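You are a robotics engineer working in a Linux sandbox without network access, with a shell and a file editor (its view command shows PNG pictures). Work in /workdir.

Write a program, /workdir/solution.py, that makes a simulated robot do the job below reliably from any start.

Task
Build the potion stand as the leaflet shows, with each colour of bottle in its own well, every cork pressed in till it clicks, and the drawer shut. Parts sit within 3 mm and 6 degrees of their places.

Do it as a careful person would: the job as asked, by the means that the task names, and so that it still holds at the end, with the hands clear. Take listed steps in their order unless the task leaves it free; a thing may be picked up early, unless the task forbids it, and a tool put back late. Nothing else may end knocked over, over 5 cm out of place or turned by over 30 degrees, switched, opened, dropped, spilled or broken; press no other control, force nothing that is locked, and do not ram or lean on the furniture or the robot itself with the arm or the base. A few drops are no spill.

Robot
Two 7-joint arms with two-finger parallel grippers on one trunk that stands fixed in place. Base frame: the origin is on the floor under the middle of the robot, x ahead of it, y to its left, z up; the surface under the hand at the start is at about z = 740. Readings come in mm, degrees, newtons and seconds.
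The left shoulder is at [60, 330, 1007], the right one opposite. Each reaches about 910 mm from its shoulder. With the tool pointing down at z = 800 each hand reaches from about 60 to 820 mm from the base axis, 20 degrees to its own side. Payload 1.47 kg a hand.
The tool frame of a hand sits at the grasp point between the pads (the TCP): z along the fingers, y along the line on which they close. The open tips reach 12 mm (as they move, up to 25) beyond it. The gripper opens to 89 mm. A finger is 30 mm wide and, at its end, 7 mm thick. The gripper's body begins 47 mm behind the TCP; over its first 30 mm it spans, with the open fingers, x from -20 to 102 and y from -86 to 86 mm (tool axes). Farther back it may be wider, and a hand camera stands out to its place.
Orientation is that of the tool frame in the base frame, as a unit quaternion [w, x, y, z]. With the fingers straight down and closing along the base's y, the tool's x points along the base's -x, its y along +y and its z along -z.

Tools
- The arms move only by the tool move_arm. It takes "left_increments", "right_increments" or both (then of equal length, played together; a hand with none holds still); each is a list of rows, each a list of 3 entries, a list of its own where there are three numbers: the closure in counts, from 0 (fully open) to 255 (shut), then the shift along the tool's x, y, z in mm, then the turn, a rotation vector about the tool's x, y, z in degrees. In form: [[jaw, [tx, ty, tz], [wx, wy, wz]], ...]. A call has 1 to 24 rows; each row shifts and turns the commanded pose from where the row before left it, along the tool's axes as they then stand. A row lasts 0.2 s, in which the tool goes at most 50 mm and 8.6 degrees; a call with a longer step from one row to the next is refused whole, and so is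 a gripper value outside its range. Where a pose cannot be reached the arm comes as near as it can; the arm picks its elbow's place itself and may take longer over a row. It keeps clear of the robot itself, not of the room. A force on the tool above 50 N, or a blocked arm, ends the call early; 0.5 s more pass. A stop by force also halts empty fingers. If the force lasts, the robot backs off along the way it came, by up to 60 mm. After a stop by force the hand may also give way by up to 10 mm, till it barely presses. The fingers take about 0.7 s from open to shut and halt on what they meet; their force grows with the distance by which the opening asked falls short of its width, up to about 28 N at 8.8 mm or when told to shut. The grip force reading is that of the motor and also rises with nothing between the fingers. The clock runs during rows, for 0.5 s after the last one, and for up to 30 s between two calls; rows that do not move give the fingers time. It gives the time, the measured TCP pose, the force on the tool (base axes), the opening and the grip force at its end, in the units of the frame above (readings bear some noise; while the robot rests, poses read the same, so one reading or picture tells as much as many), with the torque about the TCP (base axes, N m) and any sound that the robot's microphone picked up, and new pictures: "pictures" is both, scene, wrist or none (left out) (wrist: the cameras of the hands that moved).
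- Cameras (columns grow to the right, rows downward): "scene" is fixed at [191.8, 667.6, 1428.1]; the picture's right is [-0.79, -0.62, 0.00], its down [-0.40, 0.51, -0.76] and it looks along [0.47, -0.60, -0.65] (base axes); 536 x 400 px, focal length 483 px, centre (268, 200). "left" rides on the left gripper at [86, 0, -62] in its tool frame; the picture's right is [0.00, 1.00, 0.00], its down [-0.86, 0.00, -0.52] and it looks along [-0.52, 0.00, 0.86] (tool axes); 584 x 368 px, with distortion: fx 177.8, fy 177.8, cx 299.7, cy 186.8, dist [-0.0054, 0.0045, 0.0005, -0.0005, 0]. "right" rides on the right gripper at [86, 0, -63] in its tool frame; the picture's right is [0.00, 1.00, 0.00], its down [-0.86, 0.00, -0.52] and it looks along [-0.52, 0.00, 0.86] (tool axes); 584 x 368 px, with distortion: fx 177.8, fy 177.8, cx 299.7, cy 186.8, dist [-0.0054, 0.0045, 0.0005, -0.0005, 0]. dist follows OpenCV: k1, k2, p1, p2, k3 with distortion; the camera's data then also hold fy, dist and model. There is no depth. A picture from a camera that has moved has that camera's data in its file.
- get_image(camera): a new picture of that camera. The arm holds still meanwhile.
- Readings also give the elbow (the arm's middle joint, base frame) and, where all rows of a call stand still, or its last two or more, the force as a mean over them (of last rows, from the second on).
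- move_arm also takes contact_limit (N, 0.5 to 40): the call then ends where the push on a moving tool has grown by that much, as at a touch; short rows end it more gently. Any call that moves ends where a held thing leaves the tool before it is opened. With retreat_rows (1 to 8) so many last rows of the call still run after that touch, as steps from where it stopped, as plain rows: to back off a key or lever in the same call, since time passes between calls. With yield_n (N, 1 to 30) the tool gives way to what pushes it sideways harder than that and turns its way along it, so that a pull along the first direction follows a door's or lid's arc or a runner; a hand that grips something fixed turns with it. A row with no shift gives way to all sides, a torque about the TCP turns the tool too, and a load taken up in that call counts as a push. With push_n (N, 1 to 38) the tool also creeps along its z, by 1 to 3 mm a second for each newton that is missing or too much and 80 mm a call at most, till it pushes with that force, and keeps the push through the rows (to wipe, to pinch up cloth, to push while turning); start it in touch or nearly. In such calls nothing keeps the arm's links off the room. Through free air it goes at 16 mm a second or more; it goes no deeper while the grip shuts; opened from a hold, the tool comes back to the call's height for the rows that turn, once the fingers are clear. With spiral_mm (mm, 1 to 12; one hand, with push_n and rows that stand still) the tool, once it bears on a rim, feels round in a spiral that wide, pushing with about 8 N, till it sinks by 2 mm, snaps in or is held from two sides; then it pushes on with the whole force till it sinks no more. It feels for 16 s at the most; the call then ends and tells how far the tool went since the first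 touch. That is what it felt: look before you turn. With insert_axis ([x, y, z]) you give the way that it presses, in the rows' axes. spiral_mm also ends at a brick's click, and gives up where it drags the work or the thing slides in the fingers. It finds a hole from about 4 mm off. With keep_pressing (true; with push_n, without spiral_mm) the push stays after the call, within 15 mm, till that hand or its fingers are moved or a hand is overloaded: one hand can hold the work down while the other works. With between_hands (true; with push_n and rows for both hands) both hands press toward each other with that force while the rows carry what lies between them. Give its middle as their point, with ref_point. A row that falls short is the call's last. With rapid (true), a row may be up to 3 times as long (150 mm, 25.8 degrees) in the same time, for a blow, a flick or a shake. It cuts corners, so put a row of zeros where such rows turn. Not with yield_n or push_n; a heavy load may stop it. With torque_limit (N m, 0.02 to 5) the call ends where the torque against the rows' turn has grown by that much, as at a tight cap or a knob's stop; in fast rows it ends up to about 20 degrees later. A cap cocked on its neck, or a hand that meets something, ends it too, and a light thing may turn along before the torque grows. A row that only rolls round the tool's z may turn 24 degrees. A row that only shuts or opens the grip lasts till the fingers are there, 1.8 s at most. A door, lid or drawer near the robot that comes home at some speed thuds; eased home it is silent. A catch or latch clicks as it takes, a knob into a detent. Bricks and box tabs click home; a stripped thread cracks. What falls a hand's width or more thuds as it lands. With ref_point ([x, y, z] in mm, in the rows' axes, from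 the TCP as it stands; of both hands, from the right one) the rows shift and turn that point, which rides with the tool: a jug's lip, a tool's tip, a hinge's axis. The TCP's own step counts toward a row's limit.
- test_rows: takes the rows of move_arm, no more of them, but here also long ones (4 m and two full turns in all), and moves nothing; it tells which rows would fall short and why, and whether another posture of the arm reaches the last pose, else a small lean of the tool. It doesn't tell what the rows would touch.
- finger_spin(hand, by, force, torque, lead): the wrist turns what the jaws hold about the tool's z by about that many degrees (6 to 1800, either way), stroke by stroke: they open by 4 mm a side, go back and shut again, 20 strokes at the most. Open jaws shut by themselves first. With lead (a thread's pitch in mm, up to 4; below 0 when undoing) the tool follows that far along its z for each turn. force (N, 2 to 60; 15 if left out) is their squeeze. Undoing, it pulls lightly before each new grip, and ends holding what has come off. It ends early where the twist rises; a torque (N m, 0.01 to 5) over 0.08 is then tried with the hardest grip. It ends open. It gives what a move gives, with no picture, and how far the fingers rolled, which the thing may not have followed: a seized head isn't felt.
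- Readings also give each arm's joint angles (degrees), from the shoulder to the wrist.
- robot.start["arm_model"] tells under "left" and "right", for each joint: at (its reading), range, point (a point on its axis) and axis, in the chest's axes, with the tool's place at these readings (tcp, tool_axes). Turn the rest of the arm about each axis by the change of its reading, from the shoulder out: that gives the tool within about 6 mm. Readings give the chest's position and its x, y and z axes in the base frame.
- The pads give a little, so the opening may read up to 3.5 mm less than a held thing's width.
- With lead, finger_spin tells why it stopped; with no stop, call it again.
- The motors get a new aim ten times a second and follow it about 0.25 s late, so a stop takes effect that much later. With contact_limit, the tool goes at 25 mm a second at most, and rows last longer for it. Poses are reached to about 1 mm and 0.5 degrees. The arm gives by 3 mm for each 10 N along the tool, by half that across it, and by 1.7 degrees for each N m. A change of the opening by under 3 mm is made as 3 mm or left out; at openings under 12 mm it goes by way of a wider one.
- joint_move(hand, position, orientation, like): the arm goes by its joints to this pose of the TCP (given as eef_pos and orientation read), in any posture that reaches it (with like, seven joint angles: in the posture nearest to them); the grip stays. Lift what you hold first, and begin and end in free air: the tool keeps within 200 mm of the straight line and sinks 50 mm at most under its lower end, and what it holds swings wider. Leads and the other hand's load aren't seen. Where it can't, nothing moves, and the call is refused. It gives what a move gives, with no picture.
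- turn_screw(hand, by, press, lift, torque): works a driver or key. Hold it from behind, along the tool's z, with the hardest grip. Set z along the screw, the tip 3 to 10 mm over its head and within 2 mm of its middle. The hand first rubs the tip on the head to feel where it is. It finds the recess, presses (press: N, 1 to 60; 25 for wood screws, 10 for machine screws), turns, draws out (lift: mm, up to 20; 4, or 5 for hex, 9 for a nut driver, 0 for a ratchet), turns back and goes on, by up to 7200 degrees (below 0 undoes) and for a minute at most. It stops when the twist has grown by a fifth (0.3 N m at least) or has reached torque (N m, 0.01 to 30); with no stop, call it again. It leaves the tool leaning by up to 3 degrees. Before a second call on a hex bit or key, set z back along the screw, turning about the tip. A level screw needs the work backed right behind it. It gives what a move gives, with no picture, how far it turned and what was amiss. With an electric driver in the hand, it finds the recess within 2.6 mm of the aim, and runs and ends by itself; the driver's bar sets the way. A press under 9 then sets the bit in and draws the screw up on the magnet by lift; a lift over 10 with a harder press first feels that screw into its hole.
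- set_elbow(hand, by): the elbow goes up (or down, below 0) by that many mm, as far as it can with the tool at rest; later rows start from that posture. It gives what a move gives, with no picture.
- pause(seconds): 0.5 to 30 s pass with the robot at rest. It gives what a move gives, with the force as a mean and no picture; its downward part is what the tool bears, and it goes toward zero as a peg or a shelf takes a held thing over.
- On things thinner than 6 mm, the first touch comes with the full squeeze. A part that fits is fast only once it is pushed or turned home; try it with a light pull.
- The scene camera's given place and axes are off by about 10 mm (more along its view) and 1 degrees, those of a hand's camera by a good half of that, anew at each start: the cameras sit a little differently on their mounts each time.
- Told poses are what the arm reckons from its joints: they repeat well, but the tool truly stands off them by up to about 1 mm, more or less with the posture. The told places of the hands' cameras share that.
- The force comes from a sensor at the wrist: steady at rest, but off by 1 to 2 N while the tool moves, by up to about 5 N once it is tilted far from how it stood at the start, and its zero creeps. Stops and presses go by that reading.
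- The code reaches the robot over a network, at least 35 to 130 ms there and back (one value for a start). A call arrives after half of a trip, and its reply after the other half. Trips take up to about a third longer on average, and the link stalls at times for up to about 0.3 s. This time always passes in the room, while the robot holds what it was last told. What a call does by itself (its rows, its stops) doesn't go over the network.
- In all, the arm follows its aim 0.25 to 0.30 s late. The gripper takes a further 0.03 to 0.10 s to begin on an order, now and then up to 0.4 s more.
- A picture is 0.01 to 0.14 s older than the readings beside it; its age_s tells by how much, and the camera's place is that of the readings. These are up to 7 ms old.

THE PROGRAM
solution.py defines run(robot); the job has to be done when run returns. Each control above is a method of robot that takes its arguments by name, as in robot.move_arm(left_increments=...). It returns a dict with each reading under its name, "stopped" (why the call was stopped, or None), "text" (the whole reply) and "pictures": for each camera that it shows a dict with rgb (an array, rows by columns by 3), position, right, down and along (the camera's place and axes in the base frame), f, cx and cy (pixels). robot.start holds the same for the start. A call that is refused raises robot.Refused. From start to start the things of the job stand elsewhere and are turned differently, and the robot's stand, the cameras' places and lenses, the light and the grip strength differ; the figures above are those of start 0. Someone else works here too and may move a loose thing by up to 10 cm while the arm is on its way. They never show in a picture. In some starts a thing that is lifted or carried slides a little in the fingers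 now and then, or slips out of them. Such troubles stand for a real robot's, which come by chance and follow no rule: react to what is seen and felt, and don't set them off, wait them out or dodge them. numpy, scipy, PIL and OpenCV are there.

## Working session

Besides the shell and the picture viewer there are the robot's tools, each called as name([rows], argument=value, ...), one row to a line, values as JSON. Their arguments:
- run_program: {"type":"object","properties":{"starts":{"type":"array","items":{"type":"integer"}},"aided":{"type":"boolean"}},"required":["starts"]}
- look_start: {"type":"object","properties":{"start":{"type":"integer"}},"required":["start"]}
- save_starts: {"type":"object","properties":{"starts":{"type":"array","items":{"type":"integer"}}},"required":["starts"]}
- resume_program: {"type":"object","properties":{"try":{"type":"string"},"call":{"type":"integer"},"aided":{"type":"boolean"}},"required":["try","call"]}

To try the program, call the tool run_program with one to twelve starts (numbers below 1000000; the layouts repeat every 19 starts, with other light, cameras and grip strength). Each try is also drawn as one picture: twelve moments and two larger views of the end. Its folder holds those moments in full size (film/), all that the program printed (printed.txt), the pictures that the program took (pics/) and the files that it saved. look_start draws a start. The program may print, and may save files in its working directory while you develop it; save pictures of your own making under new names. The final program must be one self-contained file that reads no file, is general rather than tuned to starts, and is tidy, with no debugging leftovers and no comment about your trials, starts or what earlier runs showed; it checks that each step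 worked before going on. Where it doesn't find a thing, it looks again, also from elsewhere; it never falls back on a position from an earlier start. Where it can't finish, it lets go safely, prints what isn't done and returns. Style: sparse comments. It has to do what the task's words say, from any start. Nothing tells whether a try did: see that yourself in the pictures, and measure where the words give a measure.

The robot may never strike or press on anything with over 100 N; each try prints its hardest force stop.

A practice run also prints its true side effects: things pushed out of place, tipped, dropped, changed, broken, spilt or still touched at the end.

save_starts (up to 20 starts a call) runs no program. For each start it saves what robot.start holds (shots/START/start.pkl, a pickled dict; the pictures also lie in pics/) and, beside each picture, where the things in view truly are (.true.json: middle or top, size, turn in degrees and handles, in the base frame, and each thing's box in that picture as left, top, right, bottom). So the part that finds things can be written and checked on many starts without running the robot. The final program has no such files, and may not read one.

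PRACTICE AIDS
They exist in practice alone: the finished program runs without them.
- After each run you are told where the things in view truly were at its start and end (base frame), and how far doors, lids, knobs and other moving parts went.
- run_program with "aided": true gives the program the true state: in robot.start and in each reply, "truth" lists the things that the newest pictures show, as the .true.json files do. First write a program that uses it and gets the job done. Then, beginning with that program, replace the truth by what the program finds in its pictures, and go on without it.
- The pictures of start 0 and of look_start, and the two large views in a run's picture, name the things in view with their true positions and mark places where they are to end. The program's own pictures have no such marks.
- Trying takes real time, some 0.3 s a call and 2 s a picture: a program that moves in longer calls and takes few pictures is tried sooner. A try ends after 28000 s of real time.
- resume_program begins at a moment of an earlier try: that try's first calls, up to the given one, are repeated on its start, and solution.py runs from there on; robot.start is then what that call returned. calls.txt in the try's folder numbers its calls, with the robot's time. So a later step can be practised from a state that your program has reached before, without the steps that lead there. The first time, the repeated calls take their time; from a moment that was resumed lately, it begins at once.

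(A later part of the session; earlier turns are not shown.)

```bash
cd /workdir && cat src/80_build.py
```

```text
# ---------------------------------------------------------------- the job

WELLS = {"yellow": (14, 20, 78), "pink": (14, -20, 78), "green": (-28, 0, 38), "red": (-28, 36, 38),
         "blue": (-28, -36, 38)}
TINTS = {"yellow": (0.2, -1.05), "pink": (0.62, 0.3), "red": (1.0, -0.06), "green": (-0.58, -0.78),
         "blue": (-0.27, 0.62)}
WOOD = (0.17, -0.16)
BENCH = np.r_[patch((-260, 110), (-380, 420), 30), patch((130, 200), (220, 420), 30), patch((130, 200), (-380, -220), 30)]

JOINTS = {SIDE: [(-30, 0, -7.5), (32, 0, -7.5)], LOWER_SHELF: [(0, 62, 0), (0, -62, 0)],
          UPPER_SHELF: [(0, 62, 0), (0, -62, 0)], SIGN: [(0, 62, 0), (0, -62, 0)],
          DRAWER: [(23, 58, 16), (23, -58, 16)], BOTTLE: [(0, 0, 0)], CORK: [(0, 0, -8)]}
PLAY = {BASE: (0.5, 0.5, 0.3, 0.05, 0.05, 0.3), SIDE: (0.5, 0.5, 0.3, 0.5, 0.2, 0.4), SIGN: (0.6, 1.5, 0.4, 0.3, 2, 0.4),
        LOWER_SHELF: (0.6, 0.6, 0.3, 0.2, 0.4, 0.4), UPPER_SHELF: (0.6, 0.8, 0.3, 0.2, 0.4, 0.4),
        DRAWER: (1, 0.7, 0.3, 0.2, 0.2, 0.5), BOTTLE: (0.8, 0.9, 0.4, 1.5, 1.5, 0.01), CORK: (1.2, 1.2, 0.7, 1.5, 1.5, 0.01)}


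class Builder(World):
    def __init__(self, robot):
        super().__init__(robot)
        self.base = Thing("base", BASE)
        self.sides = [Thing(name, SIDE, (0.27, 0.4), shift(0, y, 0), [self.base], 7.5)
                      for name, y in (("left side", 62), ("right side", -62))]
        self.shelves = [Thing("three-well shelf", LOWER_SHELF, WOOD, shift(-28, 0, 33.5), self.sides, 12),
                        Thing("two-well shelf", UPPER_SHELF, WOOD, shift(14, 0, 73.5), self.sides, 12)]
        self.sign = Thing("sign", SIGN, WOOD, shift(42.5, 0, 138), self.sides, 22)
        self.drawer = Thing("drawer", DRAWER, (-0.35, -0.35), shift(-26.7, 0, 0), self.sides, 46)
        self.bottles = [Thing(f"{colour} bottle", BOTTLE, TINTS[colour], shift(*p), [self.shelves[p[0] > 0]], 6)
                        for colour, p in WELLS.items()]
        self.corks = [Thing(f"cork of the {b.name}", CORK, (0.27, -0.31), b.seat @ shift(z=45.5), [b], 8.2)
                      for b in self.bottles]
        self.parts = [*self.sides, *self.shelves, self.sign, self.drawer, *self.bottles, *self.corks]
        self.things += [self.base, *self.parts]
        self.base.placed = self.base.done = True

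    def calibrate(self):
        self.fingers, views = [], []
        for hand in self.hands:
            fingers = [finger_fit(hand, hand.picture)]
            first = View(hand.picture, hand.mount, joined(hand.own_blockers(hand.pose), self.other(hand).solid()))
            for opening in (18, 50):
                hand.open(opening)
                fingers.append(finger_fit(hand, self.robot.get_image(camera=hand.side)["pictures"][hand.side]))
            hand.open(89)
            align_camera(hand, fingers)
            self.fingers += fingers
            views.append(first)
        self.board.pose, self.board.lost = find_board(views, 740).pose, False
        homes = [(0, 0, BASE_THICKNESS), (30, 135, 7.5), (30, -135, 7.5), (-145, -260, 9), (-70, -260, 9), (80, -255, 0)]
        for thing, home in zip(self.things[1:], homes):
            thing.pose, thing.lost = self.board.pose @ shift(*home), False

    def take_stock(self):
        views = list(self.survey(carry(self.board.pose, BENCH)))
        known = [t for t in self.things if not t.lost]
        fits = [Fit(t.shape, t.pose, [2, 2, 1, 0.3, 0.3, 0.5], views=views) for t in known]
        Problem(views + [f.views[0] for f in self.fingers], fits + self.fingers, mounts=True).solve((4, 3, 2, 1.5, 1.2))
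        for t, f in zip(known, fits):
            t.pose, t.lost = f.pose, bool(t in self.parts and f.support < 0.5)
        log("stock", [round(f.support, 2) for f in fits], self.board.pose[:3, 3])
        for group in [t for t in self.parts if t.lost and t not in self.corks], self.corks:
            search = Search(self, views, carry(self.board.pose, (-30, 20, 0)), 430)
            for thing in group:
                search.find(thing)
        return views

    def target(self, thing):
        """Where a part belongs, going by the parts that take it."""
        R, p = self.base.pose[:3, :3], thing.seat[:3, 3]
        if len(thing.hosts) == 1:
            host = thing.hosts[0]
            return frame(carry(host.pose @ inv(host.seat), p), R)
        mouth = np.array([-25, 0, 16] if thing is self.drawer else [0, 0, thing.depth])
        left, right = (carry(side.pose, p + mouth) for side in thing.hosts)
        y = unit(np.cross(R[:, 2], np.cross(left - right, R[:, 2])))
        R = np.c_[np.cross(y, R[:, 2]), y, R[:, 2]]
        return frame((left + right) / 2 - R @ mouth, R)

    def goal(self, thing):
        """The pose in which a hand lets a part go, and the way by which it comes there."""
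        T = self.target(thing)
        if thing is self.drawer:
            return T @ shift(-26.5, 0, 0.9), -32 * T[:3, 0]
        return T @ shift(z=3.5 * (thing.shape is CORK)), (thing.depth + 12) * UP

    def stand(self):
        return [t for t in self.things if t.placed]

    def holder(self, thing):
        return next((h for h in self.hands if h.load is thing), None)

    def loose(self):
        return [t for t in self.parts if not t.placed and not t.lost]

    # -------------------------------------------------------------- looking

    def seek(self, thing):
        """Looks for a lost part: round its last place first, then all over the bench."""
        bench = carry(self.board.pose, BENCH)
        areas = [] if thing.pose is None else [(thing.pose[:3, 3], 110)]
        for centre, half in areas + [(bench.mean(0), 470)]:
            points = patch(span(centre[0], half), span(centre[1], half), 10 + half / 16, self.board.pose[2, 3])
            points = points[points[:, 0] > bench[:, 0].min() - 30]
            views = []
            for view in self.survey(points, 2.5):
                views.append(view)
                if len(views) in (2, 4, 6) and half < 200 and Search(self, views, centre, half + 30).find(thing):
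                    return
            if views and Search(self, views, centre, half + 30).find(thing):
                return
        raise Trouble(f"the {thing.name} isn't to be found")

    def confirm(self, thing, view):
        """Checks in a close view that a loose part is still there, and brings its pose up to date."""
        others = grown(self.solids([thing]), 1)
        for slack in (1, 4):
            fit = Fit(thing.shape, thing.pose, np.array([1.5 * slack, 1.5 * slack, 0.4, 0.5, 0.5, 3 * slack]))
            if slack > 1:
                fit.scatter([view], others)
            view.wobble = Unknown([0.3, 0.3, 0.3, 0.05, 0.05, 0.05])
            Problem([view], [fit], others).solve()
            log("confirm", fit.support, int(fit.seen), fit.x)
            if fit.support > 0.5 and fit.seen > 10:
                thing.pose = fit.pose
                return
        thing.lost = True
        raise Trouble(f"the {thing.name} isn't where it was")

    def fit_stand(self, views, parts, others):
        """The stand as one rigid body that is level on the mat."""
        shape = compound([(t.shape, t.seat) for t in parts])
        level = shift(*self.base.pose[:2, 3], self.board.pose[2, 3] + BASE_THICKNESS) @ spin("z", yaw_of(self.base.pose))
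        tries = []
        for slack in 1, 3, 9:
            fit = Fit(shape, level, [slack, slack, 0.7, 0.1, 0.1, slack / 2])
            for view in views:
                view.wobble = Unknown(np.repeat((0.8, 0.2), 3))
            if slack > 1:
                fit.scatter(views, others)
            Problem(views, [fit], others).solve((4, 3, 2, 1.5, 1.2))
            tries.append((fit.support - 0.005 * slack, fit, [view.wobble for view in views]))
            if fit.support > 0.65:
                break
        _, fit, wobbles = max(tries, key=lambda t: t[0])
        for view, wobble in zip(views, wobbles):
            view.wobble = wobble
        return fit

    def fit_part(self, views, thing, others):
        """A part near where it is thought to be; in the fingers it may have slid down and turned."""
        hand = self.holder(thing)
        if hand:
            anchor = hand.pose @ shift(z=tip_reach(hand.width) - 8)
            down = -unit(UP - hand.pose[2, 1] * hand.pose[:3, 1])
            fits = [Fit(thing.shape, thing.pose, [1.5, 0.6, 1.5, 1, 3, 1], anchor)]
            fits += [Fit(thing.shape, moved(thing.pose, d * down), [2.5, 0.6, 2.5, 1, 6, 1], anchor) for d in range(0, 26, 5)]
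        else:
            free = np.array([1, 0.1, 0, 0, 0, 0.1] if thing is self.drawer else [1.0] * 6)
            fits = [Fit(thing.shape, self.target(thing), 0.1 + slack * free) for slack in (1, 3, 8)]
        for k, fit in enumerate(fits):
            if k:
                fit.scatter(views, others, 4, 200)
            Problem(views, [fit], others, steady=True).solve()
            if fits[0].support > 0.7:
                break
        log("  part", np.array([100 * f.support for f in fits]).astype(int))
        return max(fits, key=lambda f: f.support + 0.04 * (f is fits[0]) - 0.002 * gap(f.pose, thing.pose)[0])

    def measure(self, thing):
        """Fits the stand part by part, and with it one that is held or was just let go; says if that was seen."""
        views = [self.look(h) for h in self.hands]
        hand, parts = self.holder(thing), [t for t in self.stand() if t is not thing]
        others = grown(self.solids(parts + [thing]), 0.6)
        whole = self.fit_stand(views, parts, joined(others, grown(thing.boxes(), 2)))
        if whole.support < 0.4:
            log("no stand", whole.support, whole.x)
            raise Trouble("the stand isn't where it was")
        for part in parts:
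            part.pose = whole.pose @ part.seat
        fit = self.fit_part(views, thing, joined(others, whole.boxes()))
        fits = [Fit(t.shape, t.pose, PLAY[t.shape], t.pose) for t in parts]
        Problem(views, fits + [fit], others).solve((2, 1.5, 1.2, 1.2))
        log("measure", whole.support, int(whole.seen), fit.support, int(fit.seen), whole.x, untwist(inv(fit.anchor) @ fit.pose @ inv(thing.pose) @ fit.anchor))
        for part, f in zip(parts, fits):
            part.pose = f.pose
        if fit.support < 0.42:
            return False
        thing.pose = fit.pose
        if hand:
            hand.grip = inv(hand.pose) @ thing.pose
        return True

    def watch(self, hand, thing, final=None, afresh=True):
        """Brings a hand's camera to where it best shows a part against its seat.

        If the other hand holds the part, final is that hand's pose at the seat."""
        mate, at = self.other(hand), thing.pose
        pose, obstacles = mate.pose, joined(self.obstacles(), mate.solid())
        hand.open(30)
        if final is not None:
            swept = [placed(mate.boxes(mate.opening + 16, mate.opening), T) for T in (final, final @ shift(z=-45))]
            obstacles = joined(obstacles, *swept)
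            pose = moved(final, (self.engagement(thing) + 3) * unit(self.goal(thing)[1]))
            at = pose @ mate.grip
        fits = [Fit(t.shape, T, [3, 3, 3, 2, 2, 2]) for t, T in [(thing, at)] + [(h, h.pose) for h in thing.hosts]]
        joints = list(zip(carry(at, JOINTS[thing.shape]), fits[1:] * 2))
        weights = np.ones(3) - 0.8 * unit(self.goal(thing)[1]) ** 2 * (final is not None)
        others, own = self.solids([thing, *thing.hosts]), self.lens(mate, pose)
        own.blockers, blockers = mate.own_blockers(pose), placed(mate.boxes(), pose)

        def cost(T):
            lens = self.lens(hand, T)
            lens.blockers = joined(lens.blockers, blockers)
            return 4 * max(0.4, Problem([own, lens], fits, others).doubt(joints, weights))

        best = np.inf, None, None
        if not afresh and self.clearance(hand, hand.q, hand.boxes(), obstacles) > 14:
            best = cost(hand.pose), None, None
        options = self.viewpoints(hand, np.mean([p for p, _ in joints], 0), obstacles, 20)
        options = [(cost(T) + 0.3 + 0.6 * (1 + T[2, 2]), T) for T in options
                   if best[0] > 2.1 and not (afresh and gap(T @ hand.camera, hand.pose @ hand.camera)[0] < 70)]
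        for least, T in sorted(options, key=lambda o: o[0]):
            q = self.reachable(hand, T, 20, obstacles) if least < best[0] - 0.1 else None
            if q is not None and least + hand.chain.strain(q)[0] / 3 < best[0] and self.route(hand, T, q):
                best = least + hand.chain.strain(q)[0] / 3, T, q
        log("watch", best[0], best[2])
        if best[1] is not None:
            self.travel(hand, *best[1:], may_park=False)

    # -------------------------------------------------------------- planning

    def engagement(self, thing):
        """How far the hand carries a part into its seat."""
        return np.linalg.norm(self.goal(thing)[1]) - 12 - 3.5 * (thing.shape is CORK)

    def around_seat(self, thing, ignore=()):
        return self.obstacles([thing, *ignore, *thing.hosts[:thing.shape is CORK]])

    def plan(self, thing, start=None, ignore=()):
        start = thing.pose if start is None else start
        return Transfer(self.hands, thing.shape, start, *self.goal(thing), self.obstacles([thing, *ignore]),
                        self.around_seat(thing, ignore))

    def free_places(self, thing):
        """Poses in which a part can be set down on the mat, away from the rest; the nearest first."""
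        porch = box((-150, 75), span(0, 95), (0, 50), self.base.pose)
        solids = joined(self.solids([thing]), porch)
        radius = np.ptp(corners(thing.shape.boxes), axis=0).max() / 2
        P = carry(self.board.pose, patch((-170, 60), span(0, 320), 20))
        room = point_gaps(P + 3 * UP, solids).min(1) - radius
        cost = np.linalg.norm(P - carry(self.base.pose, (-120, 0, 0)), axis=1) + np.linalg.norm(P - thing.pose[:3, 3], axis=1) / 2
        chosen = []
        for i in np.argsort(cost - 6 * np.minimum(room, 35)):
            if room[i] > 3 and len(chosen) < 6 and all(np.linalg.norm(P[i] - p) > 70 for p in chosen):
                chosen.append(P[i])
        rest = resting(thing)[0]
        if thing.shape is CORK and thing.pose[2, 2] < -0.7:
            rest = shift(z=13.5) @ spin("y", 125)
        return [[frame(p + 0.5 * UP) @ spin("z", a) @ rest for a in range(0, 360, 360 if thing.shape is BOTTLE else 45)]
                for p in chosen]

    def detour(self, thing):
        """A transfer to a place from which the part can be seated; None if there is none."""
        obstacles = self.obstacles([thing])
        for poses in self.free_places(thing):
            options = []
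            for pose in poses:
                there = Transfer(self.hands, thing.shape, thing.pose, pose, 30 * UP, obstacles, obstacles, False)
                if there.pick:
                    options.append((there.cost + min(20, self.plan(thing, pose).cost), there))
            if options:
                return min(options, key=lambda o: o[0])[1]
        return None

    def shut_in(self):
        """A loose part near the stand that no hand could take once the stand is built, if there is one."""
        built = joined(*[placed(t.shape.boxes, self.base.pose @ t.seat) for t in self.parts if t.shape is not CORK])
        for thing in self.loose():
            if thing.shape in ROUND and np.linalg.norm(thing.pose[:3, 3] - self.base.pose[:3, 3]) < 170:
                obstacles = joined(self.obstacles(self.loose()), built)
                if not any(s.q is not None for hand, grip in product(self.hands, GRIPS[thing.shape]) for s in
                           stances(hand, grip, thing.shape, thing.pose, 26 * UP, obstacles, (16, 9), (0, 1))[:3]):
                    yield thing

    def in_the_way(self, thing):
        """Loose parts that lie on the way to a part's seat."""
        goal, way = self.goal(thing)
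        path = joined(*[placed(thing.shape.boxes, moved(goal, way * t)) for t in (0, 0.5, 1)])
        return [t for t in self.loose() if t is not thing and box_gap(t.boxes(), path) < 4]

    # -------------------------------------------------------------- handling

    def pick(self, thing, stance):
        hand, grip = stance.hand, stance.grip
        hold, nominal = inv(thing.pose) @ stance.pose, inv(thing.pose) @ stance.at @ grip.pose
        log("pick", thing.name, tell(stance))
        hand.open(stance.opening)
        self.make_room(hand, stance.q)
        self.travel(hand, stance.off, stance.q[1])
        self.confirm(thing, self.look(hand))
        goal = thing.pose @ hold
        if box_gap(placed(hand.boxes(stance.opening, grip.width), goal), stance.obstacles) < -0.5:
            raise Trouble(f"the {thing.name} lies otherwise than was thought")
        hand.go(goal @ shift(z=-32))
        if not hand.line(goal, contact_limit=6) and gap(hand.pose, goal)[0] > 4:
            hand.line(goal @ shift(z=-45))
            thing.lost = True
            raise Trouble(f"the fingers met something at the {thing.name}")
        hand.open(0)
        log("closed", hand.opening, grip.width, untwist(inv(goal) @ hand.pose), *sound(hand))
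        if not max(grip.width - 4, 0.3 * grip.width) < hand.opening < grip.width + 2.5:
            hand.open(stance.opening + 4)
            hand.line(goal @ shift(z=-45))
            thing.lost = True
            raise Trouble(f"the fingers missed the {thing.name}")
        slip = untwist(inv(thing.pose @ nominal) @ hand.pose) * (1, 0, 1, 0, 1, 0)
        thing.pose = hand.pose @ inv(grip.pose @ twist(slip))
        hand.take(thing)
        hand.go(moved(hand.aimed, stance.way), 6)

    def release(self, stance):
        hand = stance.hand
        hand.let_go()
        hand.open(stance.opening)
        hand.go(hand.aimed @ shift(z=-45), 10)

    def set_down(self, stance):
        hand, thing = stance.hand, stance.hand.load
        log("set down", tell(stance), stance.at[:3, 3])
        goal = stance.at @ inv(hand.grip)
        self.make_room(hand, stance.q)
        self.travel(hand, moved(goal, stance.way), stance.q[2])
        hand.line(moved(goal, -3 * UP), 2.5, contact_limit=2.5)
        self.release(stance)
        thing.lost = True

    def insert(self, stance):
        """Lines the held part up by eye, then feels for its seat with light touches."""
        hand, thing = stance.hand, stance.hand.load
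        log("insert", tell(stance))
        variant, out, engaged = inv(self.goal(thing)[0]) @ stance.at, unit(stance.way), self.engagement(thing)

        def final():
            return self.goal(thing)[0] @ variant @ inv(hand.grip)

        before = moved(final(), stance.way)
        higher = self.straight(hand, stance.q[2], before, moved(before, 15 * UP), hand.boxes(), stance.obstacles, 0)
        self.make_room(hand, stance.q)
        self.travel(hand, *((before, stance.q[2]) if higher is None else (moved(before, 15 * UP), higher)))
        for attempt in range(6):
            if attempt % 2 == 0:
                self.watch(self.other(hand), thing, final(), afresh=attempt > 0)
            for _ in range(4):
                if not self.measure(thing):
                    raise Trouble(f"the {thing.name} isn't to be seen in the fingers")
                if box_gap(placed(hand.boxes(), final()), self.around_seat(thing)) < -1:
                    raise Trouble(f"the {thing.name} has shifted too far in the fingers")
                hover = moved(final(), (engaged + 4) * out)
                distance, angle = gap(hand.pose, hover)
                if distance < 2.5 and angle < 1.5:
                    break
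                if distance > 8:
                    hand.go(moved(hover, 7 * out), 8)
                hand.line(hover, 3, contact_limit=4)
            if self.feel(hand, final(), out, engaged, attempt):
                if not self.measure(thing) or self.deep_enough(thing, inv(variant), out):
                    return
            hand.go(moved(hand.aimed, (engaged + 4 - (hand.aimed - final())[:3, 3] @ out) * out), 5)
        raise Trouble(f"the {thing.name} won't go in")

    def deep_enough(self, thing, variant, out):
        short = (carry(thing.pose @ variant, JOINTS[thing.shape]) - carry(self.goal(thing)[0], JOINTS[thing.shape])) @ out
        log("short", short)
        return short.max() < 3

    def feel(self, hand, goal, out, level, attempt):
        """Light touches on a widening spiral; whatever depth one of them gains is kept for the next."""
        thing = hand.load
        part, top = goal @ hand.grip, level
        for k in range(6):
            radius, angle = (0.22 + 0.07 * attempt) * np.sqrt(k), 2.4 * (k + 6 * attempt)
            a, b, c = radius * np.array([np.cos(angle), np.sin(angle), 0.5 * np.sin(2.2 * angle)])
            nudged = part @ twist((0, a, b / 2, 0, 0, 0) if thing is self.drawer else (a, b, 0, 0, 0, c)) @ inv(hand.grip)
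            hand.go(moved(nudged, (level + 3) * out))
            if hand.line(moved(nudged, 1.0 * out), 0.95, contact_limit=2 if thing is self.drawer else 3):
                hand.line(moved(nudged, -1.5 * out), 1, contact_limit=5)
            log("peck", untwist(inv(part) @ thing.pose), hand.force, bool(hand.stopped), *sound(hand))
            level = min(top, (hand.pose[:3, 3] - goal[:3, 3]) @ out)
            if level < min(2.2, top - 1):
                return True
        return False

    def shove(self, thing, out, room):
        """Pushes a part home with the shut fingers."""
        home = self.target(thing)
        options = [s for hand, grip in product(self.hands, PUSHES[thing.shape])
                   for s in stances(hand, grip, thing.shape, home, room * out, self.around_seat(thing), [2])]
        _, stance = best_stance(sorted(options, key=lambda s: s.cost), 4)
        if stance is None:
            raise Trouble(f"no way to push the {thing.name}")
        hand = stance.hand
        log("shove", tell(stance))
        hand.open(0)
        self.make_room(hand, stance.q)
        self.travel(hand, moved(stance.pose, room * out), stance.q[2])
        if thing.shape is CORK:
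            hand.line(moved(stance.pose, -2 * out), 2, contact_limit=3)
            log("touch", hand.pose[:3, 3] - stance.pose[:3, 3], hand.force, sound(hand))
            hand.press(-out, 46)
        else:
            hand.line(moved(stance.pose, -0.7 * out), 2, contact_limit=10)
            log("pushed", hand.pose[:3, 3] - stance.pose[:3, 3], hand.force, hand.stopped, sound(hand))
        thing.pose = home
        hand.go(moved(stance.pose, 12 * out))
        hand.go(hand.aimed @ shift(z=-35))
        hand.open(30)

    # -------------------------------------------------------------- the steps

    def move_aside(self, thing):
        detour = self.detour(thing)
        if detour:
            self.pick(thing, detour.pick)
            self.set_down(detour.put)
        return detour is not None

    def held_stance(self, hand, poses, way, obstacles):
        """The best stance for putting the held part at one of these poses, gripped as it is."""
        tips = inv(hand.grip) @ shift(z=tip_reach(hand.width))
        options = [Stance(hand, Grip(tips, hand.width, 0, True), at, way, obstacles, (9, 4)) for at in poses]
        return best_stance(sorted([s for s in options if s.cost < np.inf], key=lambda s: s.cost))[1]

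    def advance(self, thing):
        """Takes a part one stage nearer to its seat."""
        holder = next((h for h in self.hands if h.load), None)
        if holder:
            goal, way = self.goal(thing)
            put = self.held_stance(holder, alike(thing.shape, goal), way, self.around_seat(thing))
            if put is None or holder.load is not thing:
                return self.put_away(holder)
            return self.seat(thing, put)
        if thing.placed:
            return self.settle(thing)
        if thing.shape is CORK:
            self.choose_cork(thing)
        missing = [t for t in self.parts if t.lost and t.pose is not None] + [thing] * thing.lost
        if missing:
            return self.seek(missing[-1])
        hindering = self.in_the_way(thing) + (list(self.shut_in()) if thing.shape not in ROUND else [])
        if any(self.move_aside(t) for t in hindering):
            return None
        plan = self.plan(thing)
        if plan.pick:
            self.pick(thing, plan.pick)
            return self.seat(thing, plan.put)
        near = sorted(self.loose(), key=lambda t: box_gap(t.boxes(), thing.boxes(), 100) if t is not thing else -99)
        blockers = [t for t in near[1:] if self.plan(thing, ignore=[t]).pick]
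        if not any(self.move_aside(t) for t in [thing, *blockers, *near[1:3]]):
            raise Trouble(f"no grip for the {thing.name}")
        return None

    def choose_cork(self, cork):
        """Any cork fits any bottle: takes the handiest of those that lie about."""
        corks = [c for c in self.loose() if c.shape is CORK]
        if corks:
            best = min(corks, key=lambda c: self.plan(cork, c.pose, [c]).cost)
            cork.pose, cork.lost, best.pose, best.lost = best.pose, best.lost, cork.pose, cork.lost

    def put_away(self, hand):
        thing = hand.load
        poses = [T for poses in self.free_places(thing) for pose in poses for T in
                 ([pose @ spin("z", a) for a in range(0, 360, 30)] if thing.shape in ROUND else [pose])]
        stance = self.held_stance(hand, poses, 30 * UP, self.obstacles([thing]))
        if stance is None:
            raise Trouble(f"no place to set the {thing.name} down")
        self.set_down(stance)

    def seat(self, thing, stance):
        self.insert(stance)
        self.release(stance)
        thing.pose, thing.placed = self.goal(thing)[0], True

    def sits(self, thing):
        error = untwist(inv(self.target(thing)) @ thing.pose)
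        log("sits", thing.name, error)
        return np.linalg.norm(error[:3]) < 2.2 and np.linalg.norm(error[3:5]) < 5

    def settle(self, thing):
        """Pushes a part home where it needs that, and looks whether it sits."""
        if thing is self.drawer:
            self.shove(thing, -self.base.pose[:3, 0], 36)
        if thing.shape is CORK:
            self.shove(thing, UP, 14)
        seen = False
        for hand in None, *self.hands:
            if hand:
                self.watch(hand, thing)
            seen = self.measure(thing)
            if seen and self.sits(thing):
                thing.done = True
                return
        thing.placed, thing.lost = False, not seen
        raise Trouble(f"the {thing.name} doesn't sit right")

    def build(self):
        self.calibrate()
        self.take_stock()
        for thing in self.parts:
            for _ in range(8):
                if not thing.done:
                    try:
                        self.advance(thing)
                    except Trouble as trouble:
                        print(trouble)
                        log("TROUBLE", trouble)
            if not thing.done and thing.shape is not CORK:
                break
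        for hand in self.hands:
            self.park(hand)
        print("not done:", [t.name for t in self.parts if not t.done])


def run(robot):
    Builder(robot).build()
```

```bash
cd /workdir && cat src/70_find.py src/75_plan.py src/40_kit.py
```

```text
# ---------------------------------------------------------------- finding things

FIXED = [1e-3] * 6
ON_END, OVER, FLAT = spin("y", 90), spin("x", 180), spin("x", 90)
RESTS = {BOTTLE: [np.eye(4), ON_END], CORK: [ON_END, OVER, np.eye(4)], DRAWER: [np.eye(4), OVER, ON_END],
         SIDE: [FLAT, inv(FLAT)], SIGN: [ON_END, inv(ON_END)], BASE: [np.eye(4)],
         LOWER_SHELF: [np.eye(4), OVER, ON_END, inv(ON_END)], UPPER_SHELF: [np.eye(4), OVER, ON_END, inv(ON_END)]}


def sweep(views, shape, seeds, half, step, others=joined(), most=200):
    """Slides each seed pose over a level grid; the best pose of each with its score, best first."""
    line = np.arange(-half, half + 0.1, step)
    grid = np.array([(x, y, 0) for x in line for y in line])
    found = []
    for seed in seeds:
        score, total = 0.0, 4.0
        for view in views:
            P, _, normal, _, weight = view.outline(shape, seed, others, most)
            if len(P):
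                score, total = score + view.match(P + grid[:, None], normal, weight), total + weight.sum()
        if total > 4:
            found.append((np.max(score) / total, moved(seed, grid[np.argmax(score)])))
    return sorted(found, key=lambda f: -f[0])


def finger_fit(hand, picture):
    view = View(picture, hand.mount, joined(), (0.05, 0.03))
    return Fit(finger_edges(hand.opening), hand.pose, FIXED, views=[view])


def align_camera(hand, fingers):
    """Where the camera really sits, from the outlines of its own fingers."""
    views = [f.views[0] for f in fingers]
    best = -1.0
    line = np.arange(-21, 22, 3.0)
    grid = np.array(list(product(line, repeat=3)))
    score = 0
    for f, view in zip(fingers, views):
        P, _, normal, _, weight = view.outline(f.shape, f.pose)
        score = score + view.match(P - (grid @ view.told[:3, :3].T)[:, None], normal, weight)
    for start in grid[np.argsort(-score)[:6]]:
        hand.mount.x = np.r_[start, 0, 0, 0]
        Problem(views, fingers, mounts=True).solve((4, 3, 2, 1.5))
        support = np.mean([f.support for f in fingers])
        if support > best:
            best, x = support, hand.mount.x
    hand.mount.x = x
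    return best


def find_board(views, table):
    seeds = [shift(x, y, table + MAT_THICKNESS) @ spin("z", a)
             for x, y, a in product(range(330, 800, 80), range(-240, 250, 80), range(-12, 13, 3))]
    best = None
    for _, seed in sweep(views, BOARD, seeds, 40, 8, most=300)[:6]:
        fit = Fit(BOARD, seed, [8, 8, 4, 0.2, 0.2, 2])
        fit.scatter(views)
        for view in views:
            view.wobble = Unknown([1, 1, 1, 0.6, 0.6, 0.6])
        Problem(views, [fit]).solve((5, 4, 3, 2, 1.5))
        if best is None or fit.support > best.support:
            best = fit
    return best


def likeness(rgb, white, tint):
    """From 0 to 1, how well colours agree with a tint: (red, blue) against green, as logarithms over the mat's."""
    light = np.log((np.maximum(rgb, 0) + 6) / (white + 6))
    chroma, size = light[..., ::2] - light[..., 1:2], np.linalg.norm(tint)
    along = chroma @ unit(tint)
    aside = chroma @ (unit(tint)[::-1] * (1, -1))
    return np.clip(2.5 * along / size - 0.75, 0, 1) * np.exp(-(aside / (0.06 + 0.15 * np.abs(along))) ** 2)


def resting(thing):
    """The ways in which a thing can lie on a level top: frames with their origin under its middle."""
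    poses = []
    for R in RESTS[thing.shape]:
        P = corners(placed(thing.shape.boxes, R))
        middle = (P.min(0) + P.max(0)) / 2
        poses.append(shift(-middle[0], -middle[1], -P[:, 2].min()) @ R)
    return poses


class Search:
    """Finds loose things in a set of views: first by colour, seen from above, then by their edges."""

    STEP = 2.5

    def __init__(self, world, views, centre, half):
        self.world, self.views, self.fits = world, views, {}
        n = int(half / self.STEP)
        self.grid = patch(span(centre[0], n * self.STEP), span(centre[1], n * self.STEP), self.STEP - 1e-6)
        self.grid = self.grid.reshape(2 * n + 1, -1, 3)

    @cache
    def maps(self, z):
        """Each view laid onto a level plane, with the weight that its cells have."""
        P = self.grid.reshape(-1, 3) + z * UP
        out = []
        for view in self.views:
            weight = np.clip((460 - np.linalg.norm(P - view.pose[:3, 3], axis=1)) / 250, 0, 1) ** 2
            near = np.nonzero(weight)[0]
            weight[near] *= view.shows(P[near], grown(self.world.solids(), 1.5))
            uv = np.float32(view.project(P)).reshape(*self.grid.shape[:2], 2)
            top = cv2.remap(view.image, uv, None, cv2.INTER_LINEAR, borderMode=cv2.BORDER_REPLICATE)
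            out.append((top, np.float32(weight).reshape(top.shape[:2]), view.white))
        return out

    def spots(self, thing, z, count):
        """The likeliest places of a thing whose middle is at this height."""
        size = np.sort(np.ptp(corners(thing.shape.boxes), axis=0))[1] / self.STEP
        heat = total = 0.0
        for top, weight, white in self.maps(z):
            like = likeness(top, white, thing.tint)
            if thing.shape is CORK:
                plain = cv2.medianBlur(np.uint8(np.clip(top, 0, 255)), 15)
                odd = np.linalg.norm(np.log((top + 6) / (plain + 6.0)), axis=2)
                like = like * np.clip(odd / 0.4 - 0.15, 0, 1)
            heat = heat + np.sqrt(cv2.GaussianBlur(np.float32(like * (weight > 0)), (0, 0), size / 3)) * weight
            total = total + weight
        heat = np.float32(heat / (total + 0.1))
        if thing.shape is CORK:
            heat -= 0.7 * np.maximum(*[cv2.morphologyEx(heat, cv2.MORPH_OPEN, np.ones(k)) for k in ((1, 19), (19, 1))])
        peaks = np.argwhere((heat == cv2.dilate(heat, np.ones((int(size) | 1,) * 2))) & (heat > 0.2))
        spots = sorted([(heat[i, j], self.grid[i, j]) for i, j in peaks], key=lambda s: -s[0])
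        return [s for s in spots if point_gaps(s[1][None] + z * UP, self.world.solids([thing])).min() > 1][:count]

    def fit(self, thing, p, rests):
        """The best fit of a thing that rests near a point."""
        others = grown(self.world.solids([thing]), 1)
        views = [v for v in self.views if v.shows(p[None] + 10 * UP, others, 8)[0]]
        views = sorted(views, key=lambda v: np.linalg.norm(v.pose[:3, 3] - p))[:4]
        size = np.ptp(corners(thing.shape.boxes), axis=0).max()
        seeds = []
        for rest in rests:
            round_ = thing.shape in (BOTTLE, CORK) and abs(rest[2, 2]) > 0.9
            seeds += [frame(p) @ spin("z", a) @ rest for a in ([0] if round_ else range(0, 360, 20 if size < 50 else 8))]

        def fitted(seed):
            fit = Fit(thing.shape, seed, [3, 3, 2, 4, 4, 10], views=views)
            Problem(views, [fit], others, steady=True).solve()
            return fit

        seeds = sweep(views, thing.shape, seeds, 2 + size / 3, 1.5 + size / 80, others)
        best = max([fitted(seed) for _, seed in seeds[:5]], key=lambda f: f.support, default=None)
        if best and thing.shape is DRAWER:
            best = max([fitted(best.pose), fitted(best.pose @ spin("z", 180))], key=lambda f: f.support)
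        return best

    def find(self, thing):
        """Gives a thing its pose if it is there; says whether it was."""
        best, merit = None, 0.0
        for heat, p in self.spots(thing, self.world.board.pose[2, 3] + 4.5, 12):
            if heat > merit:
                key = thing.shape, *p
                if key not in self.fits:
                    self.fits[key] = self.fit(thing, p + self.world.height(p) * UP, resting(thing))
                fit = self.fits[key]
                if (fit and fit.support > 0.48 and fit.seen > 30 and heat * fit.support > merit
                        and box_gap(placed(thing.shape.boxes, fit.pose), self.world.solids([thing])) > -2.5):
                    best, merit = fit, heat * fit.support
        if best:
            thing.pose, thing.lost = best.pose, False
            log("found", thing.name, best.pose[:3, 3], best.pose[:3, 2], best.support, merit)
        return best is not None


# ---------------------------------------------------------------- choosing grips

class Grip:
    """A way to hold a part: the fingertips' frame in the part's, the width there, and how little it is liked."""

    def __init__(self, tips, width, cost, seats):
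        self.pose, self.width, self.cost, self.seats = tips @ shift(z=-tip_reach(width)), width, cost, seats


def grips(point, heading, pitch, width, cost=0.0, seats=True, swivel=0):
    """A grip, with the camera to either side. Those that can't seat a part serve to set it down elsewhere."""
    tips = shift(*point) @ aim(heading, pitch)
    return [Grip(tips @ spin("z", swivel + a), width, cost, seats) for a in (0, 180)]


def cork_grips(pitch, cost):
    """The finger's corner stays just off the top that the cork lies on, and its end crosses the head's underside."""
    x = min(0.0, 5.6 - 15 * np.cos(np.radians(pitch))) if pitch > 25 else 0.0
    return grips((x, 0, 1.0 + x * np.tan(np.radians(pitch))), 0, pitch, 14.6, cost)


SHELF_GRIPS = [g for pitch in (0, -15, 15, -30, 30) for g in grips((0, 0, 1.5), 90, pitch, 38.2, abs(pitch) / 30)]
GRIPS = {
    SIDE: grips((6, 0, 54.5), 0, 25, 5.7) + grips((10, 0, 52), 0, 40, 5.7, 0.5) + grips((12, 0, 52), 0, 55, 5.7, 1),
    LOWER_SHELF: SHELF_GRIPS,
    UPPER_SHELF: SHELF_GRIPS,
    SIGN: [g for y, pitch in product((0, -20, 20), range(-60, 61, 12))
           for g in grips((0, y, 16), 90, pitch, 3, abs(pitch) / 50 + abs(y) / 40)],
    DRAWER: [g for y, pitch in product((-27, 27), (0, -15, 15)) for g in grips((-21, y, 14), 90, pitch, 3.8, abs(pitch) / 30)],
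    BOTTLE: [g for pitch, cost in ((0, 0.2), (20, 0), (45, 0.3), (60, 0.8))
             for g in grips((0, 0, 18 + pitch / 25), 0, pitch, 23.2, cost)] + grips((9, 0, 24), 0, 90, 23.2, 2),
    CORK: [g for pitch, cost in ((0, 0), (20, 0), (35, 0.4), (45, 0), (60, 0.3)) for g in cork_grips(pitch, cost)]
    + grips((5.6, 0, 16.5), 0, 90, 14.6, 2.0)
    + grips((-8, 0, 11), 0, 180, 14.6, 1.0, seats=False) + grips((5.6, 0, 6), 0, 90, 14.6, seats=False)
    + [g for y in (-9, 9) for g in grips((5.6, y, 2.15), 0, 90, 20.7, 1.0, seats=False, swivel=90)],
}
PUSHES = {
    DRAWER: [g for a in (20, 35, 50) for g in
             grips(carry(shift(-36.7, 0, 16.2) @ aim(0, a), (15, 0, 0)), 0, a, 0, abs(a - 35) / 30)],
    CORK: [g for a in (0, 12, 24, 36) for g in
           grips(carry(shift(z=12.5) @ aim(0, a), (-14.5 * (a > 0), 0, 0)), 0, a, 0, a / 20)],
}
ROUND = (BOTTLE, CORK)


def alike(shape, pose):
    """The poses in which a part is the same as in this one, as far as a grip can use them."""
    if shape in ROUND and abs(pose[2, 2]) < 0.7:
        axis = unit(pose[:3, 2] * (1, 1, abs(pose[2, 2]) > 0.1))
        y = unit(np.cross(UP, axis))
        return [frame(pose[:3, 3], np.c_[np.cross(y, axis), y, axis])]
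    step = 20 if shape in ROUND else 180 if shape in (LOWER_SHELF, UPPER_SHELF) else 360
    return [pose @ spin("z", a) for a in range(0, 360, step)]


class Stance:
    """A hand on a part at some place: the loaded hand comes or goes along way, the open one along its fingers."""

    def __init__(self, hand, grip, at, way, obstacles, spares, rises=(0,)):
        self.hand, self.grip, self.at, self.way, self.obstacles = hand, grip, at, way, obstacles
        self.cost = np.inf
        reach = np.linalg.norm(carry(at @ grip.pose, (0, 0, -279)) - hand.chain.points[0])
        for rise, spare in product(rises, spares) if 200 < reach < 735 else ():
            self.pose, self.opening = moved(at @ grip.pose, rise * UP), grip.width + spare
            self.room = box_gap(placed(hand.boxes(self.opening, grip.width), self.pose), obstacles, 8)
            if self.room > 0.9:
                self.off = self.pose @ shift(z=-45)
                self.cost = grip.cost / 2 + abs(reach - 480) / 250 + 0.5 / self.room + 4 / spare + rise / 3
                break

    @cached_property
    def q(self):
        """Joint angles on the part, off it with open fingers, and along the way with the load; or None."""
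        hand, margin = self.hand, min(self.room, 2) - 0.5
        for q in hand.chain.postures(self.pose)[:3]:
            ends = [World.straight(hand, q, self.pose, end, hand.boxes(opening), self.obstacles, margin)
                    for end, opening in ((self.off, self.opening), (moved(self.pose, self.way), self.grip.width))]
            if hand.chain.strain(q) < 3.5 and not any(end is None for end in ends):
                return q, *ends
        return None


def stances(hand, grip, shape, pose, *rest):
    found = [Stance(hand, grip, at, *rest) for at in alike(shape, pose)]
    return sorted([s for s in found if s.cost < np.inf], key=lambda s: s.cost)


def best_stance(options, enough=2):
    """The easiest of the first few stances that the arm can really take, with its cost."""
    able = islice((s for s in options if s.q is not None), enough)
    return min([(s.cost + s.hand.chain.strain(s.q).max() / 2, s) for s in able], key=lambda c: c[0], default=(np.inf, None))


class Transfer:
    """The best hand and grip to take a part from one pose to another; pick is None if there is none."""

    def __init__(self, hands, shape, start, goal, way, before, after, seating=True):
        options = []
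        for hand, grip in product(hands, GRIPS[shape]):
            if (grip.seats or not seating) and box_gap(placed(WRIST, grip.pose), shape.boxes) > 3:
                picks = stances(hand, grip, shape, start, 26 * UP, before, (16, 9, 5), (0, 1, 2.2))
                puts = stances(hand, grip, shape, goal, way, after, (9, 4)) if picks else []
                if puts:
                    options.append((picks[0].cost + puts[0].cost, picks, puts))
        self.pick, self.put, self.cost = None, None, np.inf
        for least, picks, puts in sorted(options, key=lambda o: o[0]):
            if least < self.cost - 0.6:
                cost, pick = best_stance(picks[:8])
                more, put = best_stance(puts[:8] if pick else [])
                if cost + more < self.cost:
                    self.cost, self.pick, self.put = cost + more, pick, put


# ---------------------------------------------------------------- the kit and the gripper, in mm
# Each part's frame is upright as in the finished stand: x to the back, y to the left.

XZ = frame(R=[[1, 0, 0], [0, 0, -1], [0, 1, 0]])
YZ = frame(R=[[0, 0, 1], [1, 0, 0], [0, 1, 0]])
HOLE = (0, 1, 1)
MAT_THICKNESS = 6.0
MAT_SPAN = (-200, 320), (-360, 360)
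BASE_THICKNESS = 13.6


def span(middle, half):
    return middle - half, middle + half


def make_board():
    """The mat with the leaflet and the holders; the origin is on the mat, under the base's place."""
    leaflet = shift(122.2, 0, 5.3) @ spin("y", 30)
    s = Shape(box((0, 4), span(0, 210), (-3, 296), leaflet), box((122, 300), span(0, 210), (0, 4)))
    s.rim(rectangle((-198.6, 318.5), span(0, 358.7)), 0)
    s.rim(rectangle(span(0, 210), (0, 294))[::-1], 0, -1, T=leaflet @ YZ)
    for y in (-135, 135):
        s.prism(rectangle(span(30, 56.2), span(y, 9.2)), (0, 19.5))
        s.boxes = joined(s.boxes, box(span(30, 56.2), span(y, 9.2), (0, 19.5)))
    for x, y in ((-145, 80), (-145, 140), (-152, 245), (-145, 300), (-90, 290)):
        s.rim(rectangle(span(x, 11), span(y, 11)), 6, 1, HOLE)
        s.rim(rectangle(span(x, 5), span(y, 5))[::-1], 6, 1, HOLE)
        walls = [box((5, 11), span(0, 11), (0, 6), shift(x, y) @ spin("z", a)) for a in range(0, 360, 90)]
        s.boxes = joined(s.boxes, *walls)
    for k in (-1, 1):
        rails = [box(span(x, 25), span(45 * k - 260, 5), (0, 13)) for x in (-145, -70)]
        s.boxes = joined(s.boxes, *rails, box(span(80, 8), span(36 * k - 255, 7), (0, 10)))
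    return s


def make_base():
    s = Shape(box(span(0, 60), span(0, 85), (-BASE_THICKNESS, 0)), box((-3.5, 1), span(0, 50), (0, 8)))
    s.prism(rectangle(span(0, 60), span(0, 85)), (-13.3, 0), (0, -1, 0))
    for y, x in product((-62, 62), (span(-30, 7.35), span(32, 13.3))):
        s.rim(rectangle(x, span(y, 3.3))[::-1], 0, 1, HOLE)
    return s


def make_side():
    blocks = [((-50, 50), (0, 34)), ((-37, -23), (-7.5, 5)), ((19, 45), (-7.5, 5)), ((-35, -21), (0, 46)),
              ((-6, 50), (0, 74)), ((7, 21), (0, 86)), ((35, 50), (0, 148)), ((35, 41), (0, 160)),
              ((44, 50), (0, 160))]
    s = Shape(*[box(x, (-3, 3), z) for x, z in blocks])
    s.prism([(-49.8, 0), (-36.9, 0), (-36.9, -7.5), (-23.1, -7.5), (-23.1, 0), (19, 0), (19, -7.5), (45, -7.5),
             (45, 0), (49.8, 0), (49.8, 159.9), (44.4, 159.9), (44.4, 147.8), (40.6, 147.8), (40.6, 159.9),
             (35.2, 159.9), (35.2, 73.8), (20.8, 73.8), (20.8, 85.8), (7.2, 85.8), (7.2, 73.8), (-5.7, 73.8),
             (-5.7, 33.7), (-21.2, 33.7), (-21.2, 45.8), (-34.8, 45.8), (-34.8, 33.7), (-49.8, 33.7)],
            (-2.85, 2.85), T=XZ)
    return s


def make_shelf(wells):
    s = Shape(box(span(0, 19), span(0, 75), (0, 10)))
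    s.prism(rectangle(span(0, 19.1), span(0, 75)), (0.6, 10), (0, 0, 1))
    for y in (-62, 62):
        s.rim(rectangle(span(0, 7.2), span(y, 3.15))[::-1], 10, 1, HOLE)
    for y in wells:
        s.rim(circle(0, y, 12.42)[::-1], 10, 1, HOLE)
    return s


def make_sign():
    blocks = [((-75, 75), (10, 26)), ((-58, 58), (0, 26)), ((-75, -66), (0, 26)), ((66, 75), (0, 26)),
              ((-34, 34), (0, 34.5)), ((-14, 14), (0, 39.5))]
    s = Shape(*[box((-1.5, 1.5), y, z) for y, z in blocks])
    notches = [p for y in (-62, 62) for p in ((y - 3.4, 0), (y - 3.4, 9.9), (y + 3.4, 9.9), (y + 3.4, 0))]
    arch = [(y, np.sqrt(108 ** 2 - y * y) - 67.8) for y in np.linspace(53.6, -53.6, 13)]
    s.prism([(-74.9, 0), *notches, (74.9, 0), (74.9, 26), *arch, (-74.9, 26)], (-1.5, 1.5), T=YZ)
    return s


def make_drawer():
    x, y, z, knob = span(0, 23), span(0, 58.3), (0, 32), shift(-23, 0, 16.2) @ spin("y", -90)
    walls = [b for k in (-1, 1) for b in (box(span(21 * k, 2), y, z), box(x, span(56.3 * k, 2), z))]
    s = Shape(box(x, y, (0, 3)), *walls, drum(5.7, (5.6, 13.7), knob))
    s.prism(rectangle(span(0, 22.9), span(0, 58.15)), (0, 31.7))
    s.rim(rectangle(span(0, 22.9), span(0, 58.15)), 4.2, 0)
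    s.rim(rectangle(span(0, 19.05), span(0, 54.3))[::-1], 31.7, 1, (0, 0, 1))
    s.lathe([(0, 5.6), (6.15, 5.6), (6.15, 13.7), (0, 13.7)], T=knob, n=16)
    return s


def make_bottle():
    s = Shape(drum(11.2, (0, 28)), drum(9.3, (0, 32)), drum(7.1, (0, 45.5)))
    s.lathe([(0, 0.6), (11.6, 0.6), (11.6, 26.9), (10.85, 30.1), (7.6, 34.7), (7.6, 45.5), (4.75, 45.5),
             (4.75, 45.4)], [(11.6, 16.2), (11.6, 21.7)])
    return s


def make_cork():
    s = Shape(drum(7.0, (0, 12.6)), drum(4.4, (-8.2, 1)))
    s.lathe([(0, -8.2), (3.5, -8.2), (4.6, -6.7), (4.6, 0), (7.3, 0), (7.3, 12.5), (0, 12.5)])
    return s


BOARD, BASE, SIDE, SIGN = make_board(), make_base(), make_side(), make_sign()
DRAWER, BOTTLE, CORK = make_drawer(), make_bottle(), make_cork()
LOWER_SHELF, UPPER_SHELF = make_shelf((-36, 0, 36)), make_shelf((-20, 20))


def tip_reach(opening):
    return np.sqrt(55 ** 2 - (opening / 2 - 9) ** 2) - 30.04


def finger_edges(opening):
    s = Shape()
    for k in (-1, 1):
        T = shift(0, k * opening / 2, tip_reach(opening)) @ np.diag([1.0, k, 1, 1])
        dark = (1, -1, 0)
        s.edge((15.15, 2.5, -2.03), (15.15, 5, -2.03), (1, 0, 0), (0, 0, 1), dark, T, 0.6)
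        if opening > 30:
            s.edge((-15.3, 0.23, -38), (-15.3, 0.23, -5), (0, -1, 0), (-1, 0, 0), dark, T)
            s.edge((-10, 0.18, -1.07), (10, 0.18, -1.07), (0, -1, 0), (0, 0, 1), dark, T)
        else:
            s.edge((7.94, 9, -11.9), (7.94, 11.5, -11.9), (1, 0, 0), (0, 0, 1), dark, T, 0.6)
        if opening < 60:
            s.edge((17.75, 6.02, -12), (17.75, 6.02, -4), (1, 0, 0), (0, 1, 0), dark, T, 2)
            s.edge((10.66, 12.5, -36), (10.66, 12.5, -18), (1, 0, 0), (0, 1, 0), dark, T, 2)
    return s


def finger_boxes(opening, narrowest=None):
    """The fingers and their links, swept from one opening to a narrower one."""
    narrowest = opening if narrowest is None else narrowest
    a, b = narrowest / 2, opening / 2
    near, far = sorted((tip_reach(opening), tip_reach(narrowest)))
    return joined(*[box(span(0, x), (k * inner, k * outer), (near - back, far - front)) for k in (-1, 1)
                    for x, inner, outer, back, front in ((15.3, a, b + 7, 45, 0), (11, a, b + 13, 45, 12),
                                                         (19, a, b + 27, 65, 38), (19, a, min(b + 52, 86), 100, 56))])


PALM = joined(box(span(0, 29), span(0, 52), (-95, -42)), box(span(0, 38), span(0, 46), (-185, -95)))
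WRIST = joined(PALM, box(span(0, 40), span(0, 40), (-290, -185)), box((-58, -30), span(0, 16), (-117, -78)),
               box((70, 111), span(0, 17), (-97, -59)), box((35, 85), span(0, 12), (-122, -85)))
```

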